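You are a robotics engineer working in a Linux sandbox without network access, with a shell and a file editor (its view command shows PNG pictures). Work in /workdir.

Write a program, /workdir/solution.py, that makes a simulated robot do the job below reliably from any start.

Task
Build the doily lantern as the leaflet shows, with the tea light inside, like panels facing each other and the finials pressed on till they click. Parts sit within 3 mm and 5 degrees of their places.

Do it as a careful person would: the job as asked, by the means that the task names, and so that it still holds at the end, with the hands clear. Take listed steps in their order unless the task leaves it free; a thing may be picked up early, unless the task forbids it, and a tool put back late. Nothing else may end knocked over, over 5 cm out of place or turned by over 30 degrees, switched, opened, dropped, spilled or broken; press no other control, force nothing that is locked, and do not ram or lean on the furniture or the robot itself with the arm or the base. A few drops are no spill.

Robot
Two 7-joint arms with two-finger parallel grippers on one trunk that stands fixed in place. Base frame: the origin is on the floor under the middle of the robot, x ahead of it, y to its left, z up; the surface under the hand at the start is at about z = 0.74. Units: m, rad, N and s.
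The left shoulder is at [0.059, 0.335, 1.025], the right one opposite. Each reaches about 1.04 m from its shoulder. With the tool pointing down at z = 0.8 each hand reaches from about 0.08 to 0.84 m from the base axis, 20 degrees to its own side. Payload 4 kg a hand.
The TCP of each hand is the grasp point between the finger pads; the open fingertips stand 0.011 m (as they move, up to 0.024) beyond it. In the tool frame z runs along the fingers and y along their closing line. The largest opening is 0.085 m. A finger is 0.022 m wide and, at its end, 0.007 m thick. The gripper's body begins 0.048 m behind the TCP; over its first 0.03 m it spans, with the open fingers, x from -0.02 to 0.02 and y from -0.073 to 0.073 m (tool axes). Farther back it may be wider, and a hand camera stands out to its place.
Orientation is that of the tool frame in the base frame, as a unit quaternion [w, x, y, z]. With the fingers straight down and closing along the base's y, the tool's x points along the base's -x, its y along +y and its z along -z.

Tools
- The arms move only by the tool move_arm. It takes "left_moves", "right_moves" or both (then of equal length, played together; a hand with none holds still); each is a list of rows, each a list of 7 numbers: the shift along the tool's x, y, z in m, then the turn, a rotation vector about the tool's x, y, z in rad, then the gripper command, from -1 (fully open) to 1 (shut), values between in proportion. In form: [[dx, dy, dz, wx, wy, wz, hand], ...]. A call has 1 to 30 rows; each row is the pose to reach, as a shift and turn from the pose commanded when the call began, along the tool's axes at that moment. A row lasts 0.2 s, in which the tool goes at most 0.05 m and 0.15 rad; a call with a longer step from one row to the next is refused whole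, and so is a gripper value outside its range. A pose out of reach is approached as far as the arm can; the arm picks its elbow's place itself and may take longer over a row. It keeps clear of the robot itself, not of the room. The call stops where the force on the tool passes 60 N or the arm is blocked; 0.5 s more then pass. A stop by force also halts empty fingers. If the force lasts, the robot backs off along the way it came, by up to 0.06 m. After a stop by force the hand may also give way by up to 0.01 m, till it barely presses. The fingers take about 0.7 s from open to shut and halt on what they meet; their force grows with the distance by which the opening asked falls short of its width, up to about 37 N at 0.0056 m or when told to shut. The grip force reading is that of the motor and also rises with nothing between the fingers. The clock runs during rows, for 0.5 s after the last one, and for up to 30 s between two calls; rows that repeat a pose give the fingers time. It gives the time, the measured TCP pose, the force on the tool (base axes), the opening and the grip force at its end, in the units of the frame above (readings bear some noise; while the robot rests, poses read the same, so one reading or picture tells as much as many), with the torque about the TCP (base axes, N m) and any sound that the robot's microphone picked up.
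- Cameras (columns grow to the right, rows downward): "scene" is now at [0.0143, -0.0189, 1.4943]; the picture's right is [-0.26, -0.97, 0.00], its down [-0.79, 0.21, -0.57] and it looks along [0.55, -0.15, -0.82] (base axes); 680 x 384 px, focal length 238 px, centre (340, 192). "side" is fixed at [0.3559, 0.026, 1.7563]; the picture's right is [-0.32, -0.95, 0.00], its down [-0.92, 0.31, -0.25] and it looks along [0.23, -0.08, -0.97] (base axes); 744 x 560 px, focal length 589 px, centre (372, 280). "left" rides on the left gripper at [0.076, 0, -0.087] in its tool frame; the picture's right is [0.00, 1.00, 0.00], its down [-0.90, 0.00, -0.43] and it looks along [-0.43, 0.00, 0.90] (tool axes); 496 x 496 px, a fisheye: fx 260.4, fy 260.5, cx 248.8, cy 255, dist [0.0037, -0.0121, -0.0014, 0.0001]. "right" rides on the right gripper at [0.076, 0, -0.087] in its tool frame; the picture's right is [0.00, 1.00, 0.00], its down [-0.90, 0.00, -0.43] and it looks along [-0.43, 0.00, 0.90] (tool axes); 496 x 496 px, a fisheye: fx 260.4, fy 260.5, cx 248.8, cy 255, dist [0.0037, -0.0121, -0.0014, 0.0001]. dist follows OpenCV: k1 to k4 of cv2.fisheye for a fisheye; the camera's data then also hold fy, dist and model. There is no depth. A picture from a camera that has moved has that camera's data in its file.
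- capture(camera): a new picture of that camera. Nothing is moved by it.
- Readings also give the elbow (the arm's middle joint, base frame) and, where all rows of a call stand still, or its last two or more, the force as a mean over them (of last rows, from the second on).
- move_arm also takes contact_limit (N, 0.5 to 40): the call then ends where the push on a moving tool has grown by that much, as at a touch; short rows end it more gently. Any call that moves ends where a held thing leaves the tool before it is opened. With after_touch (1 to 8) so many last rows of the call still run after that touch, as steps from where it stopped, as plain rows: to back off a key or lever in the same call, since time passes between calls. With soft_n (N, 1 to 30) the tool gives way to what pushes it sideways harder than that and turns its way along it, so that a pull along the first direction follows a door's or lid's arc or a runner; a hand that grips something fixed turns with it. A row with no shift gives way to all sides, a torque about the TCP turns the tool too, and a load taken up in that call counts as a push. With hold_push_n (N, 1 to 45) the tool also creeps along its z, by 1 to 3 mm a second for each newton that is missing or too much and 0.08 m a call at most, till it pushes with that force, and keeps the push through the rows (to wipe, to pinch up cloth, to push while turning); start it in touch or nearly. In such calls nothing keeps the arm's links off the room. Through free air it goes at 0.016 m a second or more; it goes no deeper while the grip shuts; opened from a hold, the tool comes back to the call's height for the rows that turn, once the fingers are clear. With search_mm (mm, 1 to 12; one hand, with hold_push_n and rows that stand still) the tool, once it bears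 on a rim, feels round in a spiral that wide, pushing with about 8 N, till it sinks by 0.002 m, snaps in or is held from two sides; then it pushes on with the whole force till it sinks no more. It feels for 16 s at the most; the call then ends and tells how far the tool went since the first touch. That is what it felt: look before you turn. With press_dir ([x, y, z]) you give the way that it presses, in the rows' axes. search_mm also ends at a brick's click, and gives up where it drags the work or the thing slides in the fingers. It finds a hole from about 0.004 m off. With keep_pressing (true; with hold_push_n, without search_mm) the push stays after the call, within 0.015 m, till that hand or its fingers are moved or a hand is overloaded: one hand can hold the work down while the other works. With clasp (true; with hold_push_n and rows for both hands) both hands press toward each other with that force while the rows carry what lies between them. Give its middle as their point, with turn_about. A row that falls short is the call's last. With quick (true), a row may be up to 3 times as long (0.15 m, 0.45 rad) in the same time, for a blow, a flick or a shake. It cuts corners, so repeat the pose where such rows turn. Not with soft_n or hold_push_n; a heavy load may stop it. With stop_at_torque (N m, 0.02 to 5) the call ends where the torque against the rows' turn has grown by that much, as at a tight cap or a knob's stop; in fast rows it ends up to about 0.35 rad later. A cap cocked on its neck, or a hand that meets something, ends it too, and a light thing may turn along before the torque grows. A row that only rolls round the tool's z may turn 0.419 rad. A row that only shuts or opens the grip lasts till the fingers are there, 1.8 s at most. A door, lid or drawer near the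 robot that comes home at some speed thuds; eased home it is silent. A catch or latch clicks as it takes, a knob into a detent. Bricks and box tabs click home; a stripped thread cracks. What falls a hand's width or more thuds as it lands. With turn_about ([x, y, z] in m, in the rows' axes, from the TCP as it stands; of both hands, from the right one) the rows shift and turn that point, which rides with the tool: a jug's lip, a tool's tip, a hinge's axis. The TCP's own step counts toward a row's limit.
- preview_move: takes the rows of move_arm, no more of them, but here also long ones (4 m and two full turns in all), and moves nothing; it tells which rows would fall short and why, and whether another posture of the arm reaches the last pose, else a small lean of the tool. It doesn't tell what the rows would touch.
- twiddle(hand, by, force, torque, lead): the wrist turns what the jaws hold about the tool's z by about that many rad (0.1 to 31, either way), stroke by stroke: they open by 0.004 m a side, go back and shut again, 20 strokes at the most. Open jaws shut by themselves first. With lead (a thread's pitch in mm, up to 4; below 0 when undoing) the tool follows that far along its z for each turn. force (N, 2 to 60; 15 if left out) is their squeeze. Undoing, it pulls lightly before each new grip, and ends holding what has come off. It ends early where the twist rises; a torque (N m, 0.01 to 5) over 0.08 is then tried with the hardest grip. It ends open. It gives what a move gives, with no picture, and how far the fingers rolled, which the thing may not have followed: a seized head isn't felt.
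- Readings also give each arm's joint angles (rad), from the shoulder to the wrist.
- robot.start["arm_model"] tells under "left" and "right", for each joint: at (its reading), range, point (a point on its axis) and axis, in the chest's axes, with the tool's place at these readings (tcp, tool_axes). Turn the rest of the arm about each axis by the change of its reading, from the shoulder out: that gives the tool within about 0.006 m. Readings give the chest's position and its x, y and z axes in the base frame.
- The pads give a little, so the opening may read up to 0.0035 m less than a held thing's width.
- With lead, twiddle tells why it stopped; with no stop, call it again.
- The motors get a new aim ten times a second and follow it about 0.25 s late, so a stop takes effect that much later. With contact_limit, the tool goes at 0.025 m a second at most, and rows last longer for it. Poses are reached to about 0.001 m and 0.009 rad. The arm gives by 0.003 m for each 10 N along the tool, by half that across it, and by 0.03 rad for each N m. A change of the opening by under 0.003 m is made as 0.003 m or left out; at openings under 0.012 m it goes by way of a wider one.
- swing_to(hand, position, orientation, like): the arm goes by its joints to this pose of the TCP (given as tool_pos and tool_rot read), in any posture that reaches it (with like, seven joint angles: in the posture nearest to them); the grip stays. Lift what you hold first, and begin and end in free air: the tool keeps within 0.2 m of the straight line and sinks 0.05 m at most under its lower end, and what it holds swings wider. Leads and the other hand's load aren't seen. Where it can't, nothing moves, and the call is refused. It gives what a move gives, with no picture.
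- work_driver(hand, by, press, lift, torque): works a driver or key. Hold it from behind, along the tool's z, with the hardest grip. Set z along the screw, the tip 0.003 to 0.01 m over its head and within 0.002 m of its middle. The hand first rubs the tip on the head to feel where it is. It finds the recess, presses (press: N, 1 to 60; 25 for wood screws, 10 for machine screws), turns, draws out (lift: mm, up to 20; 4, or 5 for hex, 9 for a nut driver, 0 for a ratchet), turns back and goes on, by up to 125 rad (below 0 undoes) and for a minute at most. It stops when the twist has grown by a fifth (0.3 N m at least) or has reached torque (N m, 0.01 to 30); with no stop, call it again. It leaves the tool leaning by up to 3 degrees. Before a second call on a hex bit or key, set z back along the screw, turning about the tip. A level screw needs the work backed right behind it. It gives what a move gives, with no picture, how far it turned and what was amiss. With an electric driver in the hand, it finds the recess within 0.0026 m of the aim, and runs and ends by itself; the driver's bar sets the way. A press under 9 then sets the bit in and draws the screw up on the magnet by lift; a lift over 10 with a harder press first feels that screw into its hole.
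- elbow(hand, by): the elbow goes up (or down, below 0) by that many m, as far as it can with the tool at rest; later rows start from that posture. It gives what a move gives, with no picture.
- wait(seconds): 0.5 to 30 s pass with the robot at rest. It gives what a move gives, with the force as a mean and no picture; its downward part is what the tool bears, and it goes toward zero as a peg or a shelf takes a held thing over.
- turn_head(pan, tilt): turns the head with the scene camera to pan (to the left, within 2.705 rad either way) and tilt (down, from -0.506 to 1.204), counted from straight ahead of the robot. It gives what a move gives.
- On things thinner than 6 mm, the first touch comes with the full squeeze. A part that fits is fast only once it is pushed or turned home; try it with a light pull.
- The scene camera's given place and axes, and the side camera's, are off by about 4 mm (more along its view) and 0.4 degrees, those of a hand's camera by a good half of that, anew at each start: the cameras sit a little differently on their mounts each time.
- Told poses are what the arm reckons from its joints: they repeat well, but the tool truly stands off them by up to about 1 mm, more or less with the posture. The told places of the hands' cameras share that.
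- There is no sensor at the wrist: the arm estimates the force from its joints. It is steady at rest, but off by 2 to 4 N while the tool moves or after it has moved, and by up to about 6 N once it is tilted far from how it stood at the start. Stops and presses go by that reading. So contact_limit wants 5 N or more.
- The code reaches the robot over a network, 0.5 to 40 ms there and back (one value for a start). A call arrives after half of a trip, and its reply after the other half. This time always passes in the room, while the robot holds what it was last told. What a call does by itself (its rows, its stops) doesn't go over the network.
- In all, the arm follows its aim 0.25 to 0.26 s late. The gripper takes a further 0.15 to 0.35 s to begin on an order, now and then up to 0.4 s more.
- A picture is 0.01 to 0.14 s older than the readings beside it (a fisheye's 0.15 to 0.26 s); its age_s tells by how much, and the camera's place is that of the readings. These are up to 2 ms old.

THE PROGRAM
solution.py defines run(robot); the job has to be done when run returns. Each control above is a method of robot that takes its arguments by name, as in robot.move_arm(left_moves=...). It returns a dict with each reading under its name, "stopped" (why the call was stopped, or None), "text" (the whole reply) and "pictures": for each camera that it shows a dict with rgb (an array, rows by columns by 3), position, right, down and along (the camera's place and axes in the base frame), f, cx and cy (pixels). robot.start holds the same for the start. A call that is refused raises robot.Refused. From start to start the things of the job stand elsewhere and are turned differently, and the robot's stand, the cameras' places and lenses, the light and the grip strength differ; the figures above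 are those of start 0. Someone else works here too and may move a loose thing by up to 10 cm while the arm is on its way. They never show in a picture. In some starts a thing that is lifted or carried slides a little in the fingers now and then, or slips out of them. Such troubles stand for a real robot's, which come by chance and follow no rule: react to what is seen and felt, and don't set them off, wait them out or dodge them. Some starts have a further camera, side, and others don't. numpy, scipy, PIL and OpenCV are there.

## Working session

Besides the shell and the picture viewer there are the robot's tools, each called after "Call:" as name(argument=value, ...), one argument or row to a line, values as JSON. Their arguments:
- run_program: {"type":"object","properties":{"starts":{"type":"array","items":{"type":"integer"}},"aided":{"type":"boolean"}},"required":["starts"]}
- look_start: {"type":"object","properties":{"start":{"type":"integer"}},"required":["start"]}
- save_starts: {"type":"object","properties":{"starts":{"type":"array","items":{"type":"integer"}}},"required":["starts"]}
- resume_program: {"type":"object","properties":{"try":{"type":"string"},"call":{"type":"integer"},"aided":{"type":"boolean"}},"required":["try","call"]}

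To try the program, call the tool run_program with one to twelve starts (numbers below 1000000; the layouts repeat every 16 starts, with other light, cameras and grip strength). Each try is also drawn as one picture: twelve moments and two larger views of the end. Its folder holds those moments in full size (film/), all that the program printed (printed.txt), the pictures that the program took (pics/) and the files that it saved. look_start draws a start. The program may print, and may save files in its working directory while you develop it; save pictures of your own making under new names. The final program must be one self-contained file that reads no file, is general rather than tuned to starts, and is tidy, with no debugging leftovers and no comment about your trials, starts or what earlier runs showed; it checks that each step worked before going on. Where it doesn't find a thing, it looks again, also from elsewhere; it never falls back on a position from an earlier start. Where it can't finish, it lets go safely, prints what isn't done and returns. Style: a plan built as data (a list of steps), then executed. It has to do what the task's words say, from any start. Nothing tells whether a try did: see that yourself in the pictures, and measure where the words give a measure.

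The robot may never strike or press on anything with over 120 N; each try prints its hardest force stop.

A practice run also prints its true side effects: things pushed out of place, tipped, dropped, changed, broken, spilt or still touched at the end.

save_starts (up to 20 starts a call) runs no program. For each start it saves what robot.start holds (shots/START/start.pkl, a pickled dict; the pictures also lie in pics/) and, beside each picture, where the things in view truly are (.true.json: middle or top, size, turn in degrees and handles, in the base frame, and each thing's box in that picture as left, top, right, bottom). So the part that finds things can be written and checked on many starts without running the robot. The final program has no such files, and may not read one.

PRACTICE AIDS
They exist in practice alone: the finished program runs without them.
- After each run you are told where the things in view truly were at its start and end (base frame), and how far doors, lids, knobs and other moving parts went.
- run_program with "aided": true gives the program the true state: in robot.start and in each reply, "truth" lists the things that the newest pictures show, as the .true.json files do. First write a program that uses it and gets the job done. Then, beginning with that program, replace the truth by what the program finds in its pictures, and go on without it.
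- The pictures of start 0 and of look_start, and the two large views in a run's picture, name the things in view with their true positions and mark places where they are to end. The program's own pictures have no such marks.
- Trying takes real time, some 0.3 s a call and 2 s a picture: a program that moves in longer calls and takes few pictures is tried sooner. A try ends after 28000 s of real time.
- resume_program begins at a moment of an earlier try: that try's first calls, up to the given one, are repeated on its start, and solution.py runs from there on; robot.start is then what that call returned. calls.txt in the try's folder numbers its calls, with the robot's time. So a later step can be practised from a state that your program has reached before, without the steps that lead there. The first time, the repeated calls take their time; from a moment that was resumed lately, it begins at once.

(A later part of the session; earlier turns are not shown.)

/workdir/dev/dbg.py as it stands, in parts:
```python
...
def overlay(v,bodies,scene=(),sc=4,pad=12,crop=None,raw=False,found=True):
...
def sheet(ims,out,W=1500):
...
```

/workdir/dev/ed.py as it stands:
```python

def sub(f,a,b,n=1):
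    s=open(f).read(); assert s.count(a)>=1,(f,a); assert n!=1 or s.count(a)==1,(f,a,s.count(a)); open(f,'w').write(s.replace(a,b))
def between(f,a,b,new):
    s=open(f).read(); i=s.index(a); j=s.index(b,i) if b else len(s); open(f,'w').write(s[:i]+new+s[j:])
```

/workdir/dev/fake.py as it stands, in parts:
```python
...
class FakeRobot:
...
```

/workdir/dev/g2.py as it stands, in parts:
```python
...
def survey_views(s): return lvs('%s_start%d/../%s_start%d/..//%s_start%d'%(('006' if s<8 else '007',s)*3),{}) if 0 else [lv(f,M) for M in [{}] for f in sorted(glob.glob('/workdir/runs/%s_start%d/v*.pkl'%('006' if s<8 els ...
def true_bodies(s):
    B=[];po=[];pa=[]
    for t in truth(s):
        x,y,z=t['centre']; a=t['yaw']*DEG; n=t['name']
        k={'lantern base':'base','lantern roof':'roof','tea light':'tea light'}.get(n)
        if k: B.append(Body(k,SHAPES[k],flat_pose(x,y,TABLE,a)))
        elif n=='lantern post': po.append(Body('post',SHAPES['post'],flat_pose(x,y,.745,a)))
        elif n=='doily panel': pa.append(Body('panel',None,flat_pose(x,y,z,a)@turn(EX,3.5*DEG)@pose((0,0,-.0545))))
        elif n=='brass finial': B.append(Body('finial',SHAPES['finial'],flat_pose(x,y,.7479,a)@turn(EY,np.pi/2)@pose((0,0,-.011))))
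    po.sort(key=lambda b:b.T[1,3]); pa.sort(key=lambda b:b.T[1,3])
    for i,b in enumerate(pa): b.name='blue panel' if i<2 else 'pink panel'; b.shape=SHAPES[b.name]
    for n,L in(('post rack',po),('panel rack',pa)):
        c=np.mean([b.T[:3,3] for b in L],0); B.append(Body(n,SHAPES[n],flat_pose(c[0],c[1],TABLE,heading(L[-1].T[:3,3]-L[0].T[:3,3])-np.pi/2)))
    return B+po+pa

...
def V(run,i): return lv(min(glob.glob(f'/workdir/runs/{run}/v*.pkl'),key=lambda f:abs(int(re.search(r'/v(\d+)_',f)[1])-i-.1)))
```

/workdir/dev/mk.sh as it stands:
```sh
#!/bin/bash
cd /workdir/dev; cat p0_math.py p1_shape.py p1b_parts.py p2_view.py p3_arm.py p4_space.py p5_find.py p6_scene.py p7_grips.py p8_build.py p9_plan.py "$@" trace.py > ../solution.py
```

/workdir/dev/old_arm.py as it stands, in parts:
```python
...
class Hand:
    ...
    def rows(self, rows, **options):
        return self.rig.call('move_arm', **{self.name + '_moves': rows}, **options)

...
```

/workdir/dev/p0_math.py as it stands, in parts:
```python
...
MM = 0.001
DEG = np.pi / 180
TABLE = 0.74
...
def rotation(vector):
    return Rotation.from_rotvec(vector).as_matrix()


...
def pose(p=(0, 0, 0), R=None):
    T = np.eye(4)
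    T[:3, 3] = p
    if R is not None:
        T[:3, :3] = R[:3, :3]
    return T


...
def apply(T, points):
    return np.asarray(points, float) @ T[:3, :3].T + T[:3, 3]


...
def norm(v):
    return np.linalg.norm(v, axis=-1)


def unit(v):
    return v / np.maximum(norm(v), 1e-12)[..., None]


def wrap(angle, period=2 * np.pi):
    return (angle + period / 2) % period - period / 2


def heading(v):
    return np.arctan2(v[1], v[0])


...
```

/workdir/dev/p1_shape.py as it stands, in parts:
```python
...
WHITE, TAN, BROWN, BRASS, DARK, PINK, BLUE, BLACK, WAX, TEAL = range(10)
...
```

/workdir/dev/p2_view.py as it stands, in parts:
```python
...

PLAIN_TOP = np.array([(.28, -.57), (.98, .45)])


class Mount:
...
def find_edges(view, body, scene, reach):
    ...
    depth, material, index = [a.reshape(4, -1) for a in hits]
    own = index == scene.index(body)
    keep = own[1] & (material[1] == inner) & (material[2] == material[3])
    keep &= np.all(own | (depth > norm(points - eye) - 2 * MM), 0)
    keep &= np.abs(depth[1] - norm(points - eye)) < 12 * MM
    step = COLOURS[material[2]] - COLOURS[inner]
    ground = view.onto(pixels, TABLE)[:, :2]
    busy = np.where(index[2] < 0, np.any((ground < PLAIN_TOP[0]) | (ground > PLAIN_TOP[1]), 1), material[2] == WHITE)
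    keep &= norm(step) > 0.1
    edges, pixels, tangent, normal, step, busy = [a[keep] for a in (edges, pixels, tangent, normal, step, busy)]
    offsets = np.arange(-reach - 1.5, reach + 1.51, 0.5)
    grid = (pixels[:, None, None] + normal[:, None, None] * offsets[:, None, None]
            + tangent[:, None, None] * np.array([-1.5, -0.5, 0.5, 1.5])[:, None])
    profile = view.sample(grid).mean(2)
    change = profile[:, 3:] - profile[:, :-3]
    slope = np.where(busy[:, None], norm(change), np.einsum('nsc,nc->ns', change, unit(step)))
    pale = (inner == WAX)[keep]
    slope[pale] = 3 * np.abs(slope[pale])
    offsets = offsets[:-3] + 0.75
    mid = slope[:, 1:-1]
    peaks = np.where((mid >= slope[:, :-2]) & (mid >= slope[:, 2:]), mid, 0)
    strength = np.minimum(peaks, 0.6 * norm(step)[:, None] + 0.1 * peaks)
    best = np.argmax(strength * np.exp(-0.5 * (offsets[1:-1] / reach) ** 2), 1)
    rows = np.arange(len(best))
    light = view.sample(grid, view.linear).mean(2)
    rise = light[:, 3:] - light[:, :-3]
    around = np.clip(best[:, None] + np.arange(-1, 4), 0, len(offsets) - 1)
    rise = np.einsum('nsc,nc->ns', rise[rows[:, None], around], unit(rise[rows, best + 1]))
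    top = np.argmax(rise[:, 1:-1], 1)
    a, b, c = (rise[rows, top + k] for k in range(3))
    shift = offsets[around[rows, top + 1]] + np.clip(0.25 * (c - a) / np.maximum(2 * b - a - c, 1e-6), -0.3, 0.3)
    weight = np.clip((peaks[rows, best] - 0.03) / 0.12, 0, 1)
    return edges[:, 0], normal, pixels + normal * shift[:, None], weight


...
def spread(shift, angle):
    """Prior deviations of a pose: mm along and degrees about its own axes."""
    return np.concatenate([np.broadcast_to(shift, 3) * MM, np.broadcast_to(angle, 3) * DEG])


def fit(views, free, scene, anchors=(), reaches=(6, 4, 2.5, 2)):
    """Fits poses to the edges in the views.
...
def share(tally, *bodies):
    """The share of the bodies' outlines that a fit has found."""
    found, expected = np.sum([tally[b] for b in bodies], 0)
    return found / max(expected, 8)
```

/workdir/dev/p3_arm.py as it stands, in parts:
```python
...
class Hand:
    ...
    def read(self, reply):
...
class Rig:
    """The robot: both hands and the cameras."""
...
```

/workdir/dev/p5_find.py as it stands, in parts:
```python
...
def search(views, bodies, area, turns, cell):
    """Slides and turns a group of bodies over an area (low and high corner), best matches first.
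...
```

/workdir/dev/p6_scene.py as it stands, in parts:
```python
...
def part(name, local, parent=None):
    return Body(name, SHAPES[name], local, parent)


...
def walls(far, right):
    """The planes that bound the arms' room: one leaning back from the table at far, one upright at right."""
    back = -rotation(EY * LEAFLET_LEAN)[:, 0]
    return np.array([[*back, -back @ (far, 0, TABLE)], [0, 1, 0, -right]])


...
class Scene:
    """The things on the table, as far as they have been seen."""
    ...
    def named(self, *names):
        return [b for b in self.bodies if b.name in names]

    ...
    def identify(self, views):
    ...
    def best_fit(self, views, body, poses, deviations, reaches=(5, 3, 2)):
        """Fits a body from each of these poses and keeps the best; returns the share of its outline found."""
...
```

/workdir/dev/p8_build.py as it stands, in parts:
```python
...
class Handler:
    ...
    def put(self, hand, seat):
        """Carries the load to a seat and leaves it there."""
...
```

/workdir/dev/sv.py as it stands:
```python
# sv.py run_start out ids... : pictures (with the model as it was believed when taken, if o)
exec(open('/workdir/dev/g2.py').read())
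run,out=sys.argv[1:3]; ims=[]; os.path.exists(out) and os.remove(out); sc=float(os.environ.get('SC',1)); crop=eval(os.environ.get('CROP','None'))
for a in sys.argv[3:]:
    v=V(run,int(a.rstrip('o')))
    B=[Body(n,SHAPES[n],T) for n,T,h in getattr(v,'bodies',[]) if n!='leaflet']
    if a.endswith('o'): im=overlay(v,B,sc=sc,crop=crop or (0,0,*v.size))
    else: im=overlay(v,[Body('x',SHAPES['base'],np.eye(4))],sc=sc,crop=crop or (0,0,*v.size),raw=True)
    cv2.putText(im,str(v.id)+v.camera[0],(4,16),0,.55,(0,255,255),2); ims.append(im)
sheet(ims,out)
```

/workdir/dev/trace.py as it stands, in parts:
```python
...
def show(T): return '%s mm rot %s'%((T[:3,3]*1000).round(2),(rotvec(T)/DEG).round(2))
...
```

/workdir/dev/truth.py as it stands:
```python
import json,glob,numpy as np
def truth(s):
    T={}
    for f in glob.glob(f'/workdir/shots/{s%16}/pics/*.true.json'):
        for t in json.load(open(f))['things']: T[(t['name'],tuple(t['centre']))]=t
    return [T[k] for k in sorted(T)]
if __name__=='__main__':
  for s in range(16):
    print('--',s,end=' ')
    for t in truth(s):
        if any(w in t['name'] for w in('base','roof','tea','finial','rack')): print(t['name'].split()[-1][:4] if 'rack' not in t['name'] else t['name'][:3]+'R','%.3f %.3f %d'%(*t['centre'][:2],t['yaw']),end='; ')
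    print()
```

```bash
cd /workdir/runs; for p in 019_start16:301 019_start20:81 019_start21:274 019_start23:221 019_start22:521 019_start22:588 019_start22:608; do r=${p%:*}; n=${p#*:}; echo == $p; grep -v '^LOG' $r/trace.txt | grep -B9 "^#$n " | cut -c1-230 | sed 's/armgap.*//'; done
```

```text
== 019_start16:301
#292 t=535 L swing   -> p=[484.4, 175.9, 1069.2] F=[-2.0, 0.8, -1.0] w=17.8 g=0.1 
#293 t=537 L swing   -> p=[339.4, 378.8, 1099.8] F=[-2.3, 0.5, -0.2] w=17.8 g=0.1 
#294 t=539 R swing   -> p=[544.9, -98.9, 988.6] F=[0.0, 1.8, 0.3] w=18.5 g=0.0 
#295 t=541 R swing   -> p=[549.5, 37.2, 896.5] F=[-1.9, 1.7, -0.4] w=18.5 g=0.0 
#296 look right
#297 t=542 R move_ n1 d=[0.4, -1.7, 5.3]  -> p=[549.6, 39.4, 891.5] F=[-1.3, 1.2, -0.8] w=18.5 g=0.0 
#298 t=544 R move_ n7 d=[0.0, 0.0, 35.0] {'contact_limit': 8} -> p=[549.3, 41.3, 856.5] F=[-1.2, 2.0, 0.8] w=18.5 g=0.1 
#299 t=545 R move_ n1 d=[0.0, 0.0, 0.0]  -> p=[550.2, 41.4, 857.5] F=[-1.5, 2.5, 0.5] w=2.8 g=35.7 
#300 t=546 R move_ n2 d=[0.0, 0.0, 0.0]  -> p=[550.2, 41.4, 857.5] F=[-1.6, 2.5, 0.4] w=2.8 g=36.3 
#301 t=550 R move_ n15 d=[-0.0, -10.0, -19.6]  -> p=[551.2, 50.2, 877.8] F=[-1.8, 1.0, 2.9] w=0.0 g=32.7 stopped in row 15 (right hand): the held thing left the tool; the commanded pose is now the measured one
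== 019_start20:81
#72 t=188 L swing   -> p=[695.6, 273.4, 926.0] F=[0.4, -1.4, -0.4] w=33.7 g=0.0 
#73 look left
#74 t=190 L move_ n1 d=[1.2, -1.1, 4.8]  -> p=[694.6, 273.6, 920.8] F=[1.0, -0.7, -1.3] w=33.7 g=0.0 
#75 t=192 L move_ n10 d=[15.4, 0.0, 47.6] {'contact_limit': 8} -> p=[694.4, 273.2, 870.6] F=[0.2, -0.1, 1.1] w=33.7 g=0.0 
#76 t=194 L move_ n1 d=[0.0, 0.0, 0.0]  -> p=[694.4, 273.2, 870.8] F=[0.1, -0.1, 1.1] w=18.1 g=28.6 
#77 t=195 L move_ n2 d=[0.0, 0.0, 0.0]  -> p=[694.4, 273.2, 870.8] F=[0.1, -0.1, 1.1] w=18.1 g=27.5 
#78 t=197 L move_ n9 d=[-8.3, 0.2, -18.3]  -> p=[694.9, 271.4, 890.6] F=[-0.3, -0.7, -2.8] w=18.1 g=28.2 
#79 look left
#80 t=199 L move_ n3 d=[-10.1, -0.0, -33.5]  -> p=[695.3, 271.1, 925.9] F=[-0.4, -1.5, -2.1] w=16.3 g=1.2 
#81 t=200 L swing   -> p=[695.3, 271.2, 926.2] F=[1.0, -0.5, -2.1] w=11.8 g=0.1 stopped (left hand): the held thing left the tool; the commanded pose is now the measured one
== 019_start21:274
#265 look left
#266 t=478 L move_ n1 d=[0.1, -0.5, 5.1]  -> p=[515.8, 212.4, 891.7] F=[0.6, -1.9, 2.5] w=18.0 g=0.0 
#267 t=480 L move_ n7 d=[0.0, 0.0, 35.0] {'contact_limit': 8} -> p=[514.6, 214.4, 856.2] F=[2.2, -0.2, 1.9] w=18.0 g=0.2 
#268 t=481 L move_ n1 d=[0.0, 0.0, 0.0]  -> p=[514.6, 214.5, 856.5] F=[1.7, -0.2, 0.8] w=2.9 g=33.3 
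#269 t=482 L move_ n2 d=[0.0, 0.0, 0.0]  -> p=[514.6, 214.5, 856.5] F=[1.8, -0.2, 0.8] w=2.9 g=33.8 
#270 t=485 L move_ n15 d=[0.0, -10.2, -19.6]  -> p=[511.9, 223.0, 877.2] F=[1.4, -1.0, -0.9] w=2.9 g=33.4 
#271 look left
#272 t=486 L move_ n2 d=[-0.0, 0.4, -20.0]  -> p=[511.7, 222.7, 897.3] F=[1.4, -0.6, 1.1] w=2.9 g=33.3 
#273 t=488 L swing   -> p=[521.1, 225.4, 931.4] F=[0.9, -0.8, -1.0] w=2.9 g=33.7 
#274 t=493 L swing   -> p=[520.7, 81.9, 987.7] F=[-0.2, -1.8, 1.8] w=0.0 g=31.1 heard: thud | stopped (left hand): the held thing left the tool; the commanded pose is now the measured one
== 019_start23:221
#212 look right
#213 t=444 R move_ n1 d=[0.2, -0.2, 5.2]  -> p=[504.1, 238.0, 891.3] F=[-1.1, 0.9, -0.5] w=18.2 g=0.1 
#214 t=446 R move_ n8 d=[6.1, -0.0, 34.5] {'contact_limit': 8} -> p=[503.2, 240.5, 855.6] F=[-1.7, 0.8, 0.1] w=18.2 g=0.1 
#215 t=448 R move_ n1 d=[0.0, 0.0, 0.0]  -> p=[503.3, 240.3, 855.5] F=[-1.2, 0.4, 0.8] w=2.7 g=33.3 
#216 t=449 R move_ n2 d=[0.0, 0.0, 0.0]  -> p=[503.3, 240.4, 855.5] F=[-1.1, 0.3, 0.9] w=2.7 g=34.0 
#217 t=451 R move_ n11 d=[-3.4, 6.0, -19.6]  -> p=[501.9, 244.8, 877.0] F=[-0.4, -0.6, -1.6] w=2.7 g=33.7 
#218 look right
#219 t=453 R move_ n2 d=[-3.5, 0.4, -19.7]  -> p=[501.9, 244.5, 896.3] F=[-1.4, 0.4, -1.4] w=2.7 g=34.1 
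#220 t=454 R swing   -> p=[468.8, 213.2, 1034.2] F=[-0.4, 0.7, -1.4] w=2.7 g=33.7 
#221 t=457 R swing   -> p=[556.9, -18.3, 1026.9] F=[-0.6, -0.7, 0.0] w=0.0 g=27.7 heard: thud | stopped (right hand): the held thing left the tool; the commanded pose is now the measured one
== 019_start22:521
#512 t=923 R swing   -> p=[726.6, -191.3, 858.0] F=[-1.3, 1.2, 0.0] w=32.0 g=0.1 
#513 t=924 R swing   -> p=[712.8, -196.1, 802.5] F=[-2.0, -0.1, 2.0] w=32.0 g=0.1 
#514 look right
#515 t=925 R move_ n1 d=[-1.4, 0.3, 4.8]  -> p=[712.6, -195.9, 796.9] F=[-1.4, 0.7, 2.0] w=32.0 g=0.1 
#516 t=927 R move_ n6 d=[-5.2, 0.0, 29.5] {'contact_limit': 8} -> p=[711.7, -195.5, 766.9] F=[-1.8, 1.0, 2.0] w=32.0 g=0.0 
#517 t=929 R move_ n1 d=[0.0, 0.0, 0.0]  -> p=[711.7, -195.5, 766.9] F=[-1.7, 0.8, 2.0] w=16.1 g=25.4 
#518 t=930 R move_ n2 d=[0.0, 0.0, 0.0]  -> p=[711.7, -195.5, 766.9] F=[-1.8, 0.8, 2.0] w=16.1 g=25.0 
#519 t=932 R move_ n5 d=[3.5, -0.0, -19.7]  -> p=[712.4, -195.8, 786.2] F=[-3.1, 1.7, -0.7] w=16.1 g=25.2 
#520 t=933 R move_ n2 d=[2.6, -0.0, -14.8]  -> p=[711.9, -195.7, 801.7] F=[-3.4, 0.1, -1.1] w=16.1 g=25.3 
#521 t=935 R swing   -> p=[745.6, -189.7, 967.2] F=[-2.6, 1.0, 0.9] w=9.9 g=0.0 heard: thud | stopped (right hand): the held thing left the tool; the commanded pose is now the measured one
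== 019_start22:588
#579 t=1041 R move_ n4 d=[-12.0, -0.0, -32.9] {'contact_limit': 10} -> p=[663.4, -255.7, 802.0] F=[-2.9, 0.5, -0.8] w=32.4 g=0.0 
#580 look right
#581 t=1042 R move_ n1 d=[0.0, 0.0, 0.0]  -> p=[663.3, -255.7, 801.6] F=[-2.9, 0.4, -1.0] w=32.4 g=0.1 
#582 t=1043 R swing   -> p=[662.8, -255.5, 803.0] F=[-2.0, 2.0, 0.9] w=32.4 g=0.0 
#583 look right
#584 t=1043 R move_ n1 d=[1.0, 0.3, 5.0]  -> p=[661.9, -254.9, 797.8] F=[-2.0, 1.0, 1.8] w=32.4 g=0.0 
#585 t=1045 R move_ n6 d=[10.3, 0.0, 28.2] {'contact_limit': 8} -> p=[661.4, -255.2, 767.7] F=[-0.5, 1.7, 3.3] w=32.4 g=0.1 
#586 t=1047 R move_ n1 d=[0.0, 0.0, 0.0]  -> p=[661.5, -255.1, 767.9] F=[-0.6, 1.8, 3.2] w=15.2 g=23.2 
#587 t=1048 R move_ n2 d=[0.0, 0.0, 0.0]  -> p=[661.5, -255.1, 767.9] F=[-0.8, 1.7, 3.3] w=15.2 g=22.5 
#588 t=1049 R move_ n5 d=[-6.8, -0.0, -18.8]  -> p=[662.2, -255.5, 786.2] F=[-2.1, 1.2, 1.3] w=8.5 g=0.0 stopped in row 5 (right hand): the held thing left the tool; the commanded pose is now the measured one
== 019_start22:608
#599 t=1088 R move_ n1 d=[0.0, 0.0, 0.0]  -> p=[629.6, -173.6, 942.5] F=[-2.8, -0.1, 0.5] w=32.4 g=0.1 
#600 t=1091 R swing   -> p=[664.1, -246.2, 802.1] F=[-0.9, 2.3, 0.8] w=32.4 g=0.0 
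#601 look right
#602 t=1092 R move_ n1 d=[-1.0, -0.3, 5.0]  -> p=[664.1, -246.4, 797.1] F=[-1.3, 1.9, 1.8] w=32.4 g=0.0 
#603 t=1093 R move_ n6 d=[-5.2, -0.0, 29.5] {'contact_limit': 8} -> p=[663.8, -246.2, 766.7] F=[-2.8, 0.2, 2.4] w=32.4 g=0.1 
#604 t=1095 R move_ n1 d=[0.0, 0.0, 0.0]  -> p=[663.7, -246.1, 766.6] F=[-2.5, 0.2, 2.4] w=15.2 g=22.3 
#605 t=1096 R move_ n2 d=[0.0, 0.0, 0.0]  -> p=[663.7, -246.1, 766.6] F=[-2.6, 0.4, 2.4] w=15.2 g=23.1 
#606 t=1098 R move_ n5 d=[3.5, -0.0, -19.7]  -> p=[662.8, -246.1, 785.8] F=[-1.4, 1.1, 0.6] w=15.2 g=22.4 
#607 t=1099 R move_ n2 d=[2.6, -0.0, -14.8]  -> p=[663.4, -246.3, 801.7] F=[-1.6, 0.7, -0.9] w=15.2 g=22.3 
#608 t=1101 R swing   -> p=[634.4, -246.6, 908.9] F=[-2.3, -0.1, 1.8] w=8.5 g=0.0 heard: thud | stopped (right hand): the held thing left the tool; the commanded pose is now the measured one
```

```bash
cd /workdir/dev; export OMP_NUM_THREADS=1; python sv.py 019_start20 /tmp/a.png 85 88 91; python sv.py 019_start21 /tmp/b.png 284 288 292;  python sv.py 019_start23 /tmp/c.png 250 255 260; python -c "
import cv2,numpy as np
cv2.imwrite('/tmp/d.png',np.vstack([cv2.imread('/tmp/%s.png'%k) for k in 'abc']))"
```

```text
(no output)
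```

View /tmp/d.png

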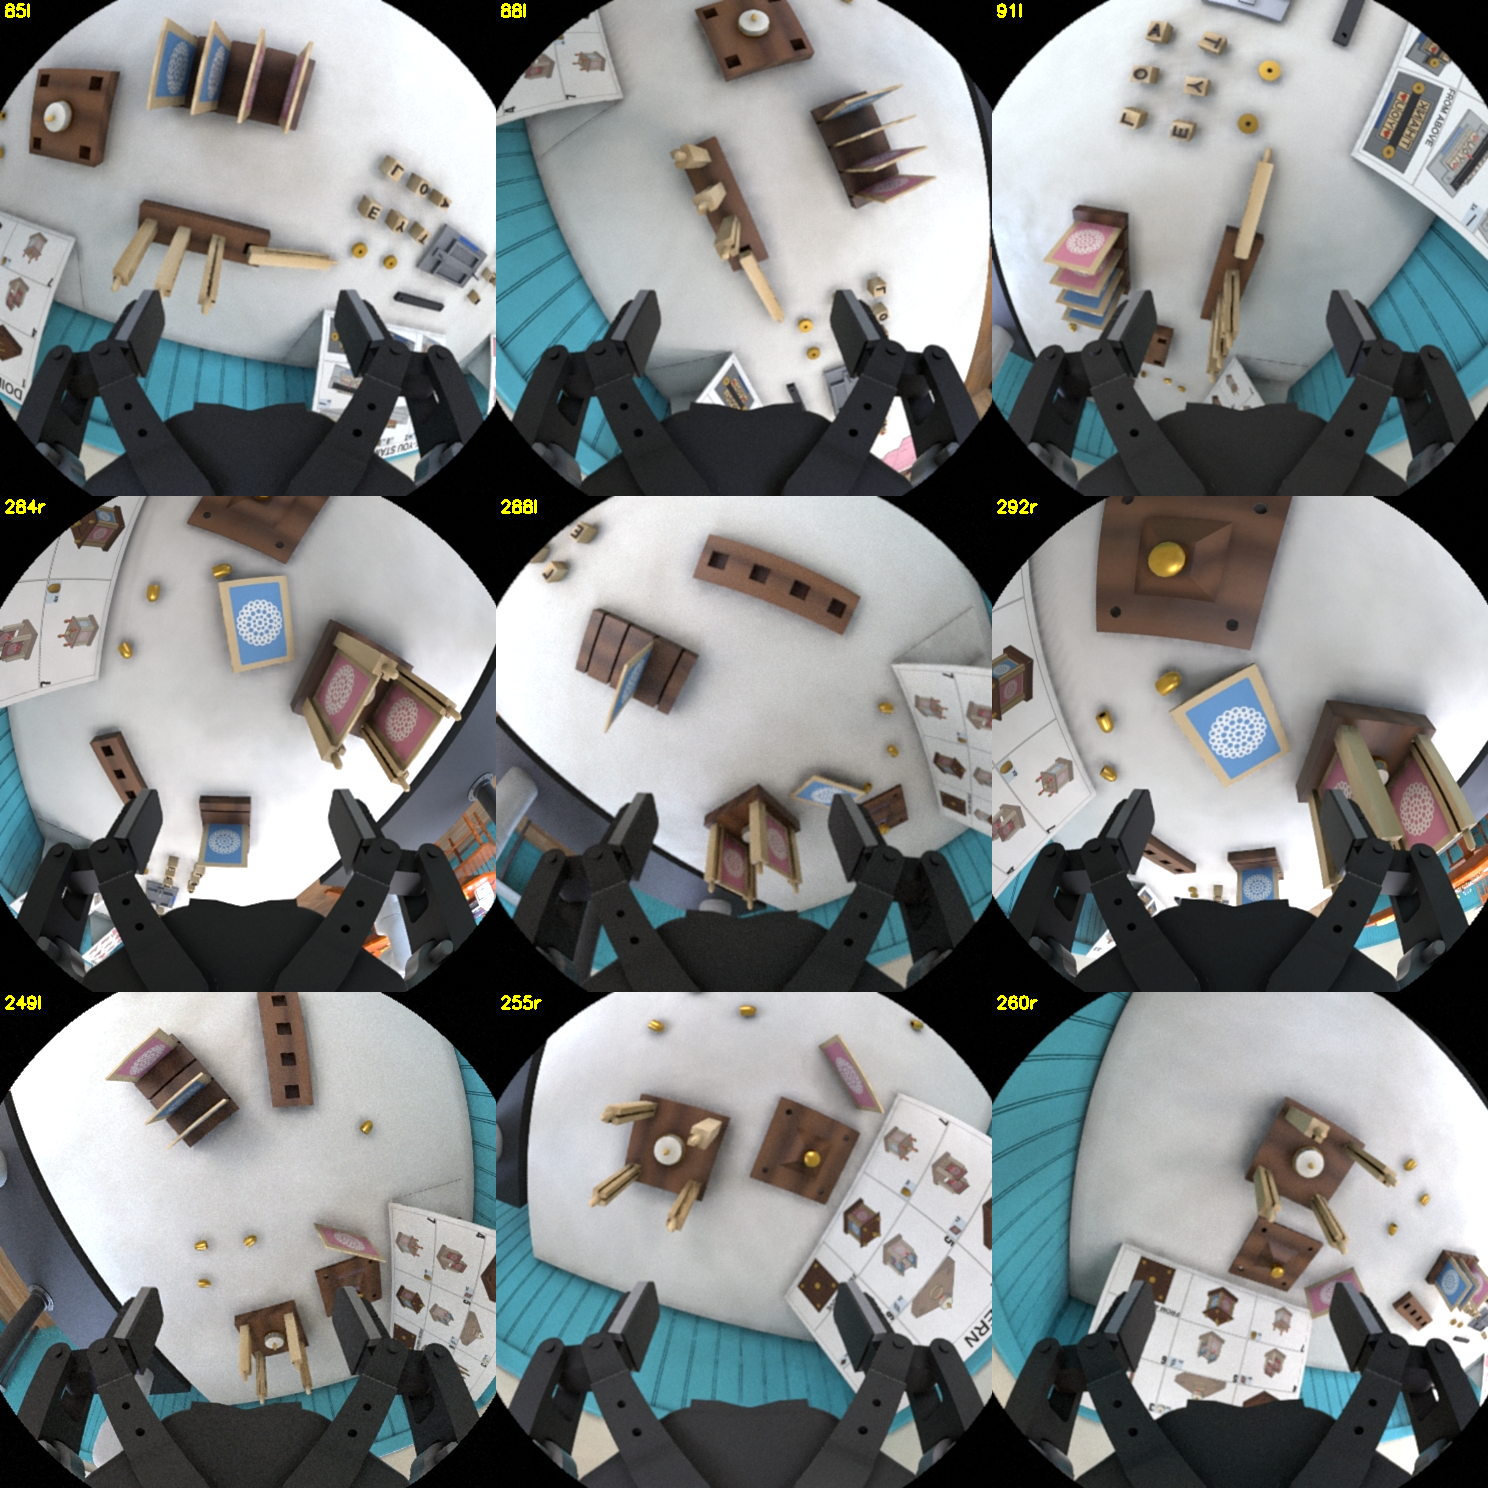

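```bash
cd /workdir/dev; export OMP_NUM_THREADS=1; cat > b1.py <<'E'
# bench helpers: rebuild scene + views of a run
exec(open('/workdir/dev/g2.py').read())
def ids(run,lo,hi): return [i for i in sorted(int(re.search(r'/v(\d+)_',f)[1]) for f in glob.glob(f'/workdir/runs/{run}/v*.pkl')) if lo<=i<=hi]
def bench(run,lo,hi):
    vs=[V(run,i) for i in ids(run,lo,hi)]
    sc=Scene.__new__(Scene); sc.lids=[]; sc.bodies=[part(n,T) for n,T,h in vs[0].bodies]; sc.base=sc.named('base')[0]; sc.walls=walls(.85,-.6)
    return sc,vs
def lost(sc,name): return max(sc.named(name),key=lambda b:apply(b.T,b.shape.corners)[:,2].min())
def rv(p,r): return pose(np.array(p)*MM,rotation(np.array(r)*DEG))
E
cat > /tmp/x.py <<'E'
exec(open('/workdir/dev/b1.py').read())
ims=[]
for run,lo,hi,n,T in [('019_start20',82,91,'post',rv([698.53,271.42,778.68],[-87.44,-58.74,-39.07])),('019_start21',275,292,'blue panel',rv([542.54,-37.56,755.95],[91.53,6.89,36.77]))]:
    sc,vs=bench(run,lo,hi); b=lost(sc,n); b.put(T)
    print(sc.best_fit(vs,b,[T],spread(4,6),(6,4,2.5,2)),show(b.T))
    ims+=[overlay(v,[b],sc.bodies,sc=3) for v in vs]
sheet(ims,'/tmp/a.png')
E
python /tmp/x.py
```

```text
0.5209912452515937 [699.01 271.16 777.44] mm rot [-87.13 -57.98 -38.61]
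0.5522191568713721 [542.54 -37.56 755.94] mm rot [91.53  6.88 36.78]
```

View /tmp/a.png

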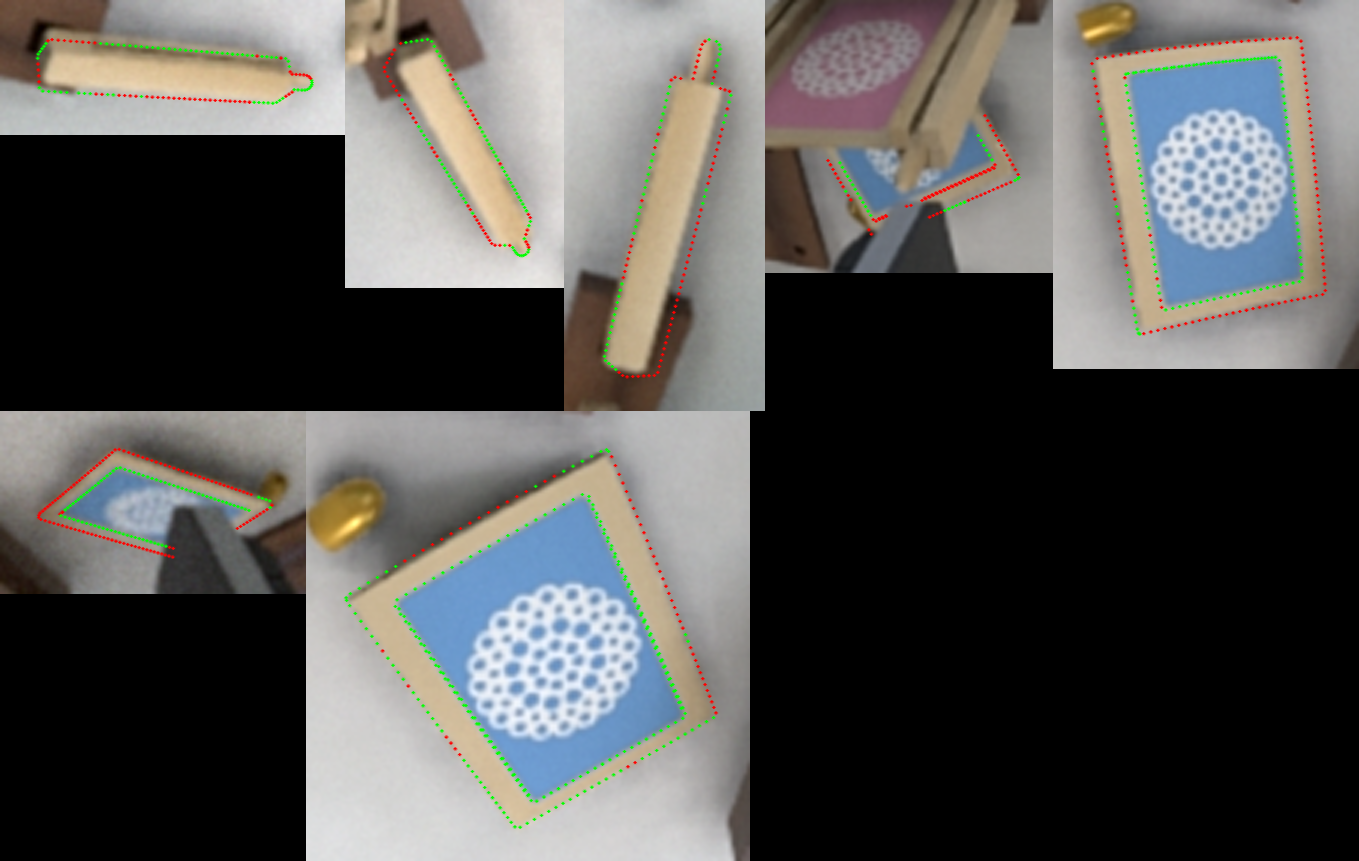

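```bash
cd /workdir/dev; export OMP_NUM_THREADS=1; mkdir -p bak2; cp p*.py bak2/; cat > /tmp/e.py <<'E'
exec(open('ed.py').read())
sub('p2_view.py',"""    keep &= norm(step) > 0.1
    edges, pixels, tangent, normal, step, busy = [a[keep] for a in (edges, pixels, tangent, normal, step, busy)]
""","""    shaded = (index[2] < 0) & ~busy & np.isin(inner, SHADED) & (points[:, 2] < TABLE + SHADE)
    step[shaded] -= step[shaded].mean(1, keepdims=True)
    keep &= norm(step) > 0.1
    edges, pixels, tangent, normal, step, busy, shaded = [
        a[keep] for a in (edges, pixels, tangent, normal, step, busy, shaded)]
""")
sub('p2_view.py',"""    rise = np.einsum('nsc,nc->ns', rise[rows[:, None], around], unit(rise[rows, best + 1]))
""","""    hue = np.where(shaded[:, None], step, rise[rows, best + 1])
    rise = np.einsum('nsc,nc->ns', rise[rows[:, None], around], unit(hue))
""")
sub('p2_view.py',"PLAIN_TOP = np.array([(.28, -.57), (.98, .45)])\n","PLAIN_TOP = np.array([(.28, -.57), (.98, .45)])\nSHADED, SHADE = [TAN], .06\n")
E
python /tmp/e.py; python /tmp/x.py
cat > /tmp/y.py <<'E'
exec(open('/workdir/dev/g2.py').read())
for SHADED,SHADE in ([],0),([TAN],.06),([TAN],1),([TAN,BRASS],.06):
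  E={}
  for s in range(int(sys.argv[1]),16,4):
    rig=Rig(FakeRobot(s)); sc=Scene(rig); vs=survey_views(s)
    for v in vs: v.mount=rig.hands[v.camera].mount
    sc.identify(vs)
    for t in true_bodies(s):
        b=min([b for b in sc.bodies if b.name==t.name],key=lambda b:norm(b.middle-t.middle))
        tl=fit(vs,{b:spread(.01,.01)},sc.bodies,reaches=(2,))
        E.setdefault(t.name,[]).append([norm((b.middle-t.middle)[:2])*1000,share(tl,b),abs(wrap(heading(b.T[:,2])-heading(t.T[:,2])))/DEG if t.name=='finial' else abs(wrap(heading(b.T[:,0])-heading(t.T[:,0]),np.pi/2))/DEG])
  print(SHADED,SHADE,{k:np.mean(v,0).round(2).tolist() for k,v in E.items() if k in('post','finial','pink panel','blue panel')},flush=True)
E
(python /tmp/y.py 0 > /tmp/c0.txt 2>&1 & python /tmp/y.py 1 > /tmp/c1.txt 2>&1; wait); cat /tmp/c0.txt /tmp/c1.txt
```

```text
0.9048638726932221 [695.56 271.96 774.96] mm rot [-71.85 -82.68 -61.37]
0.7473557405668232 [542.48 -37.48 755.88] mm rot [91.63  6.58 37.  ]
[] 0 {'finial': [1.0, 0.96, 2.4], 'post': [0.69, 0.87, 0.43], 'blue panel': [0.79, 0.85, 0.29], 'pink panel': [0.95, 0.79, 0.34]}
[1] 0.06 {'finial': [0.99, 0.96, 2.35], 'post': [0.69, 0.87, 0.39], 'blue panel': [0.79, 0.83, 0.24], 'pink panel': [0.92, 0.79, 0.33]}
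[1] 1 {'finial': [0.98, 0.96, 2.45], 'post': [0.86, 0.93, 0.26], 'blue panel': [0.85, 0.88, 0.24], 'pink panel': [1.04, 0.83, 0.24]}
[1, 3] 0.06 {'finial': [0.9, 0.76, 5.57], 'post': [0.69, 0.87, 0.39], 'blue panel': [0.79, 0.83, 0.24], 'pink panel': [0.92, 0.79, 0.33]}
[] 0 {'finial': [0.95, 0.96, 4.32], 'post': [0.51, 0.85, 0.3], 'blue panel': [0.6, 0.82, 0.23], 'pink panel': [0.6, 0.76, 0.22]}
[1] 0.06 {'finial': [0.96, 0.96, 4.28], 'post': [0.53, 0.85, 0.32], 'blue panel': [0.59, 0.8, 0.27], 'pink panel': [0.59, 0.76, 0.24]}
[1] 1 {'finial': [0.97, 0.96, 4.41], 'post': [0.53, 0.9, 0.37], 'blue panel': [0.67, 0.82, 0.27], 'pink panel': [0.64, 0.79, 0.44]}
[1, 3] 0.06 {'finial': [1.05, 0.69, 4.29], 'post': [0.53, 0.85, 0.33], 'blue panel': [0.59, 0.8, 0.27], 'pink panel': [0.59, 0.76, 0.23]}
```

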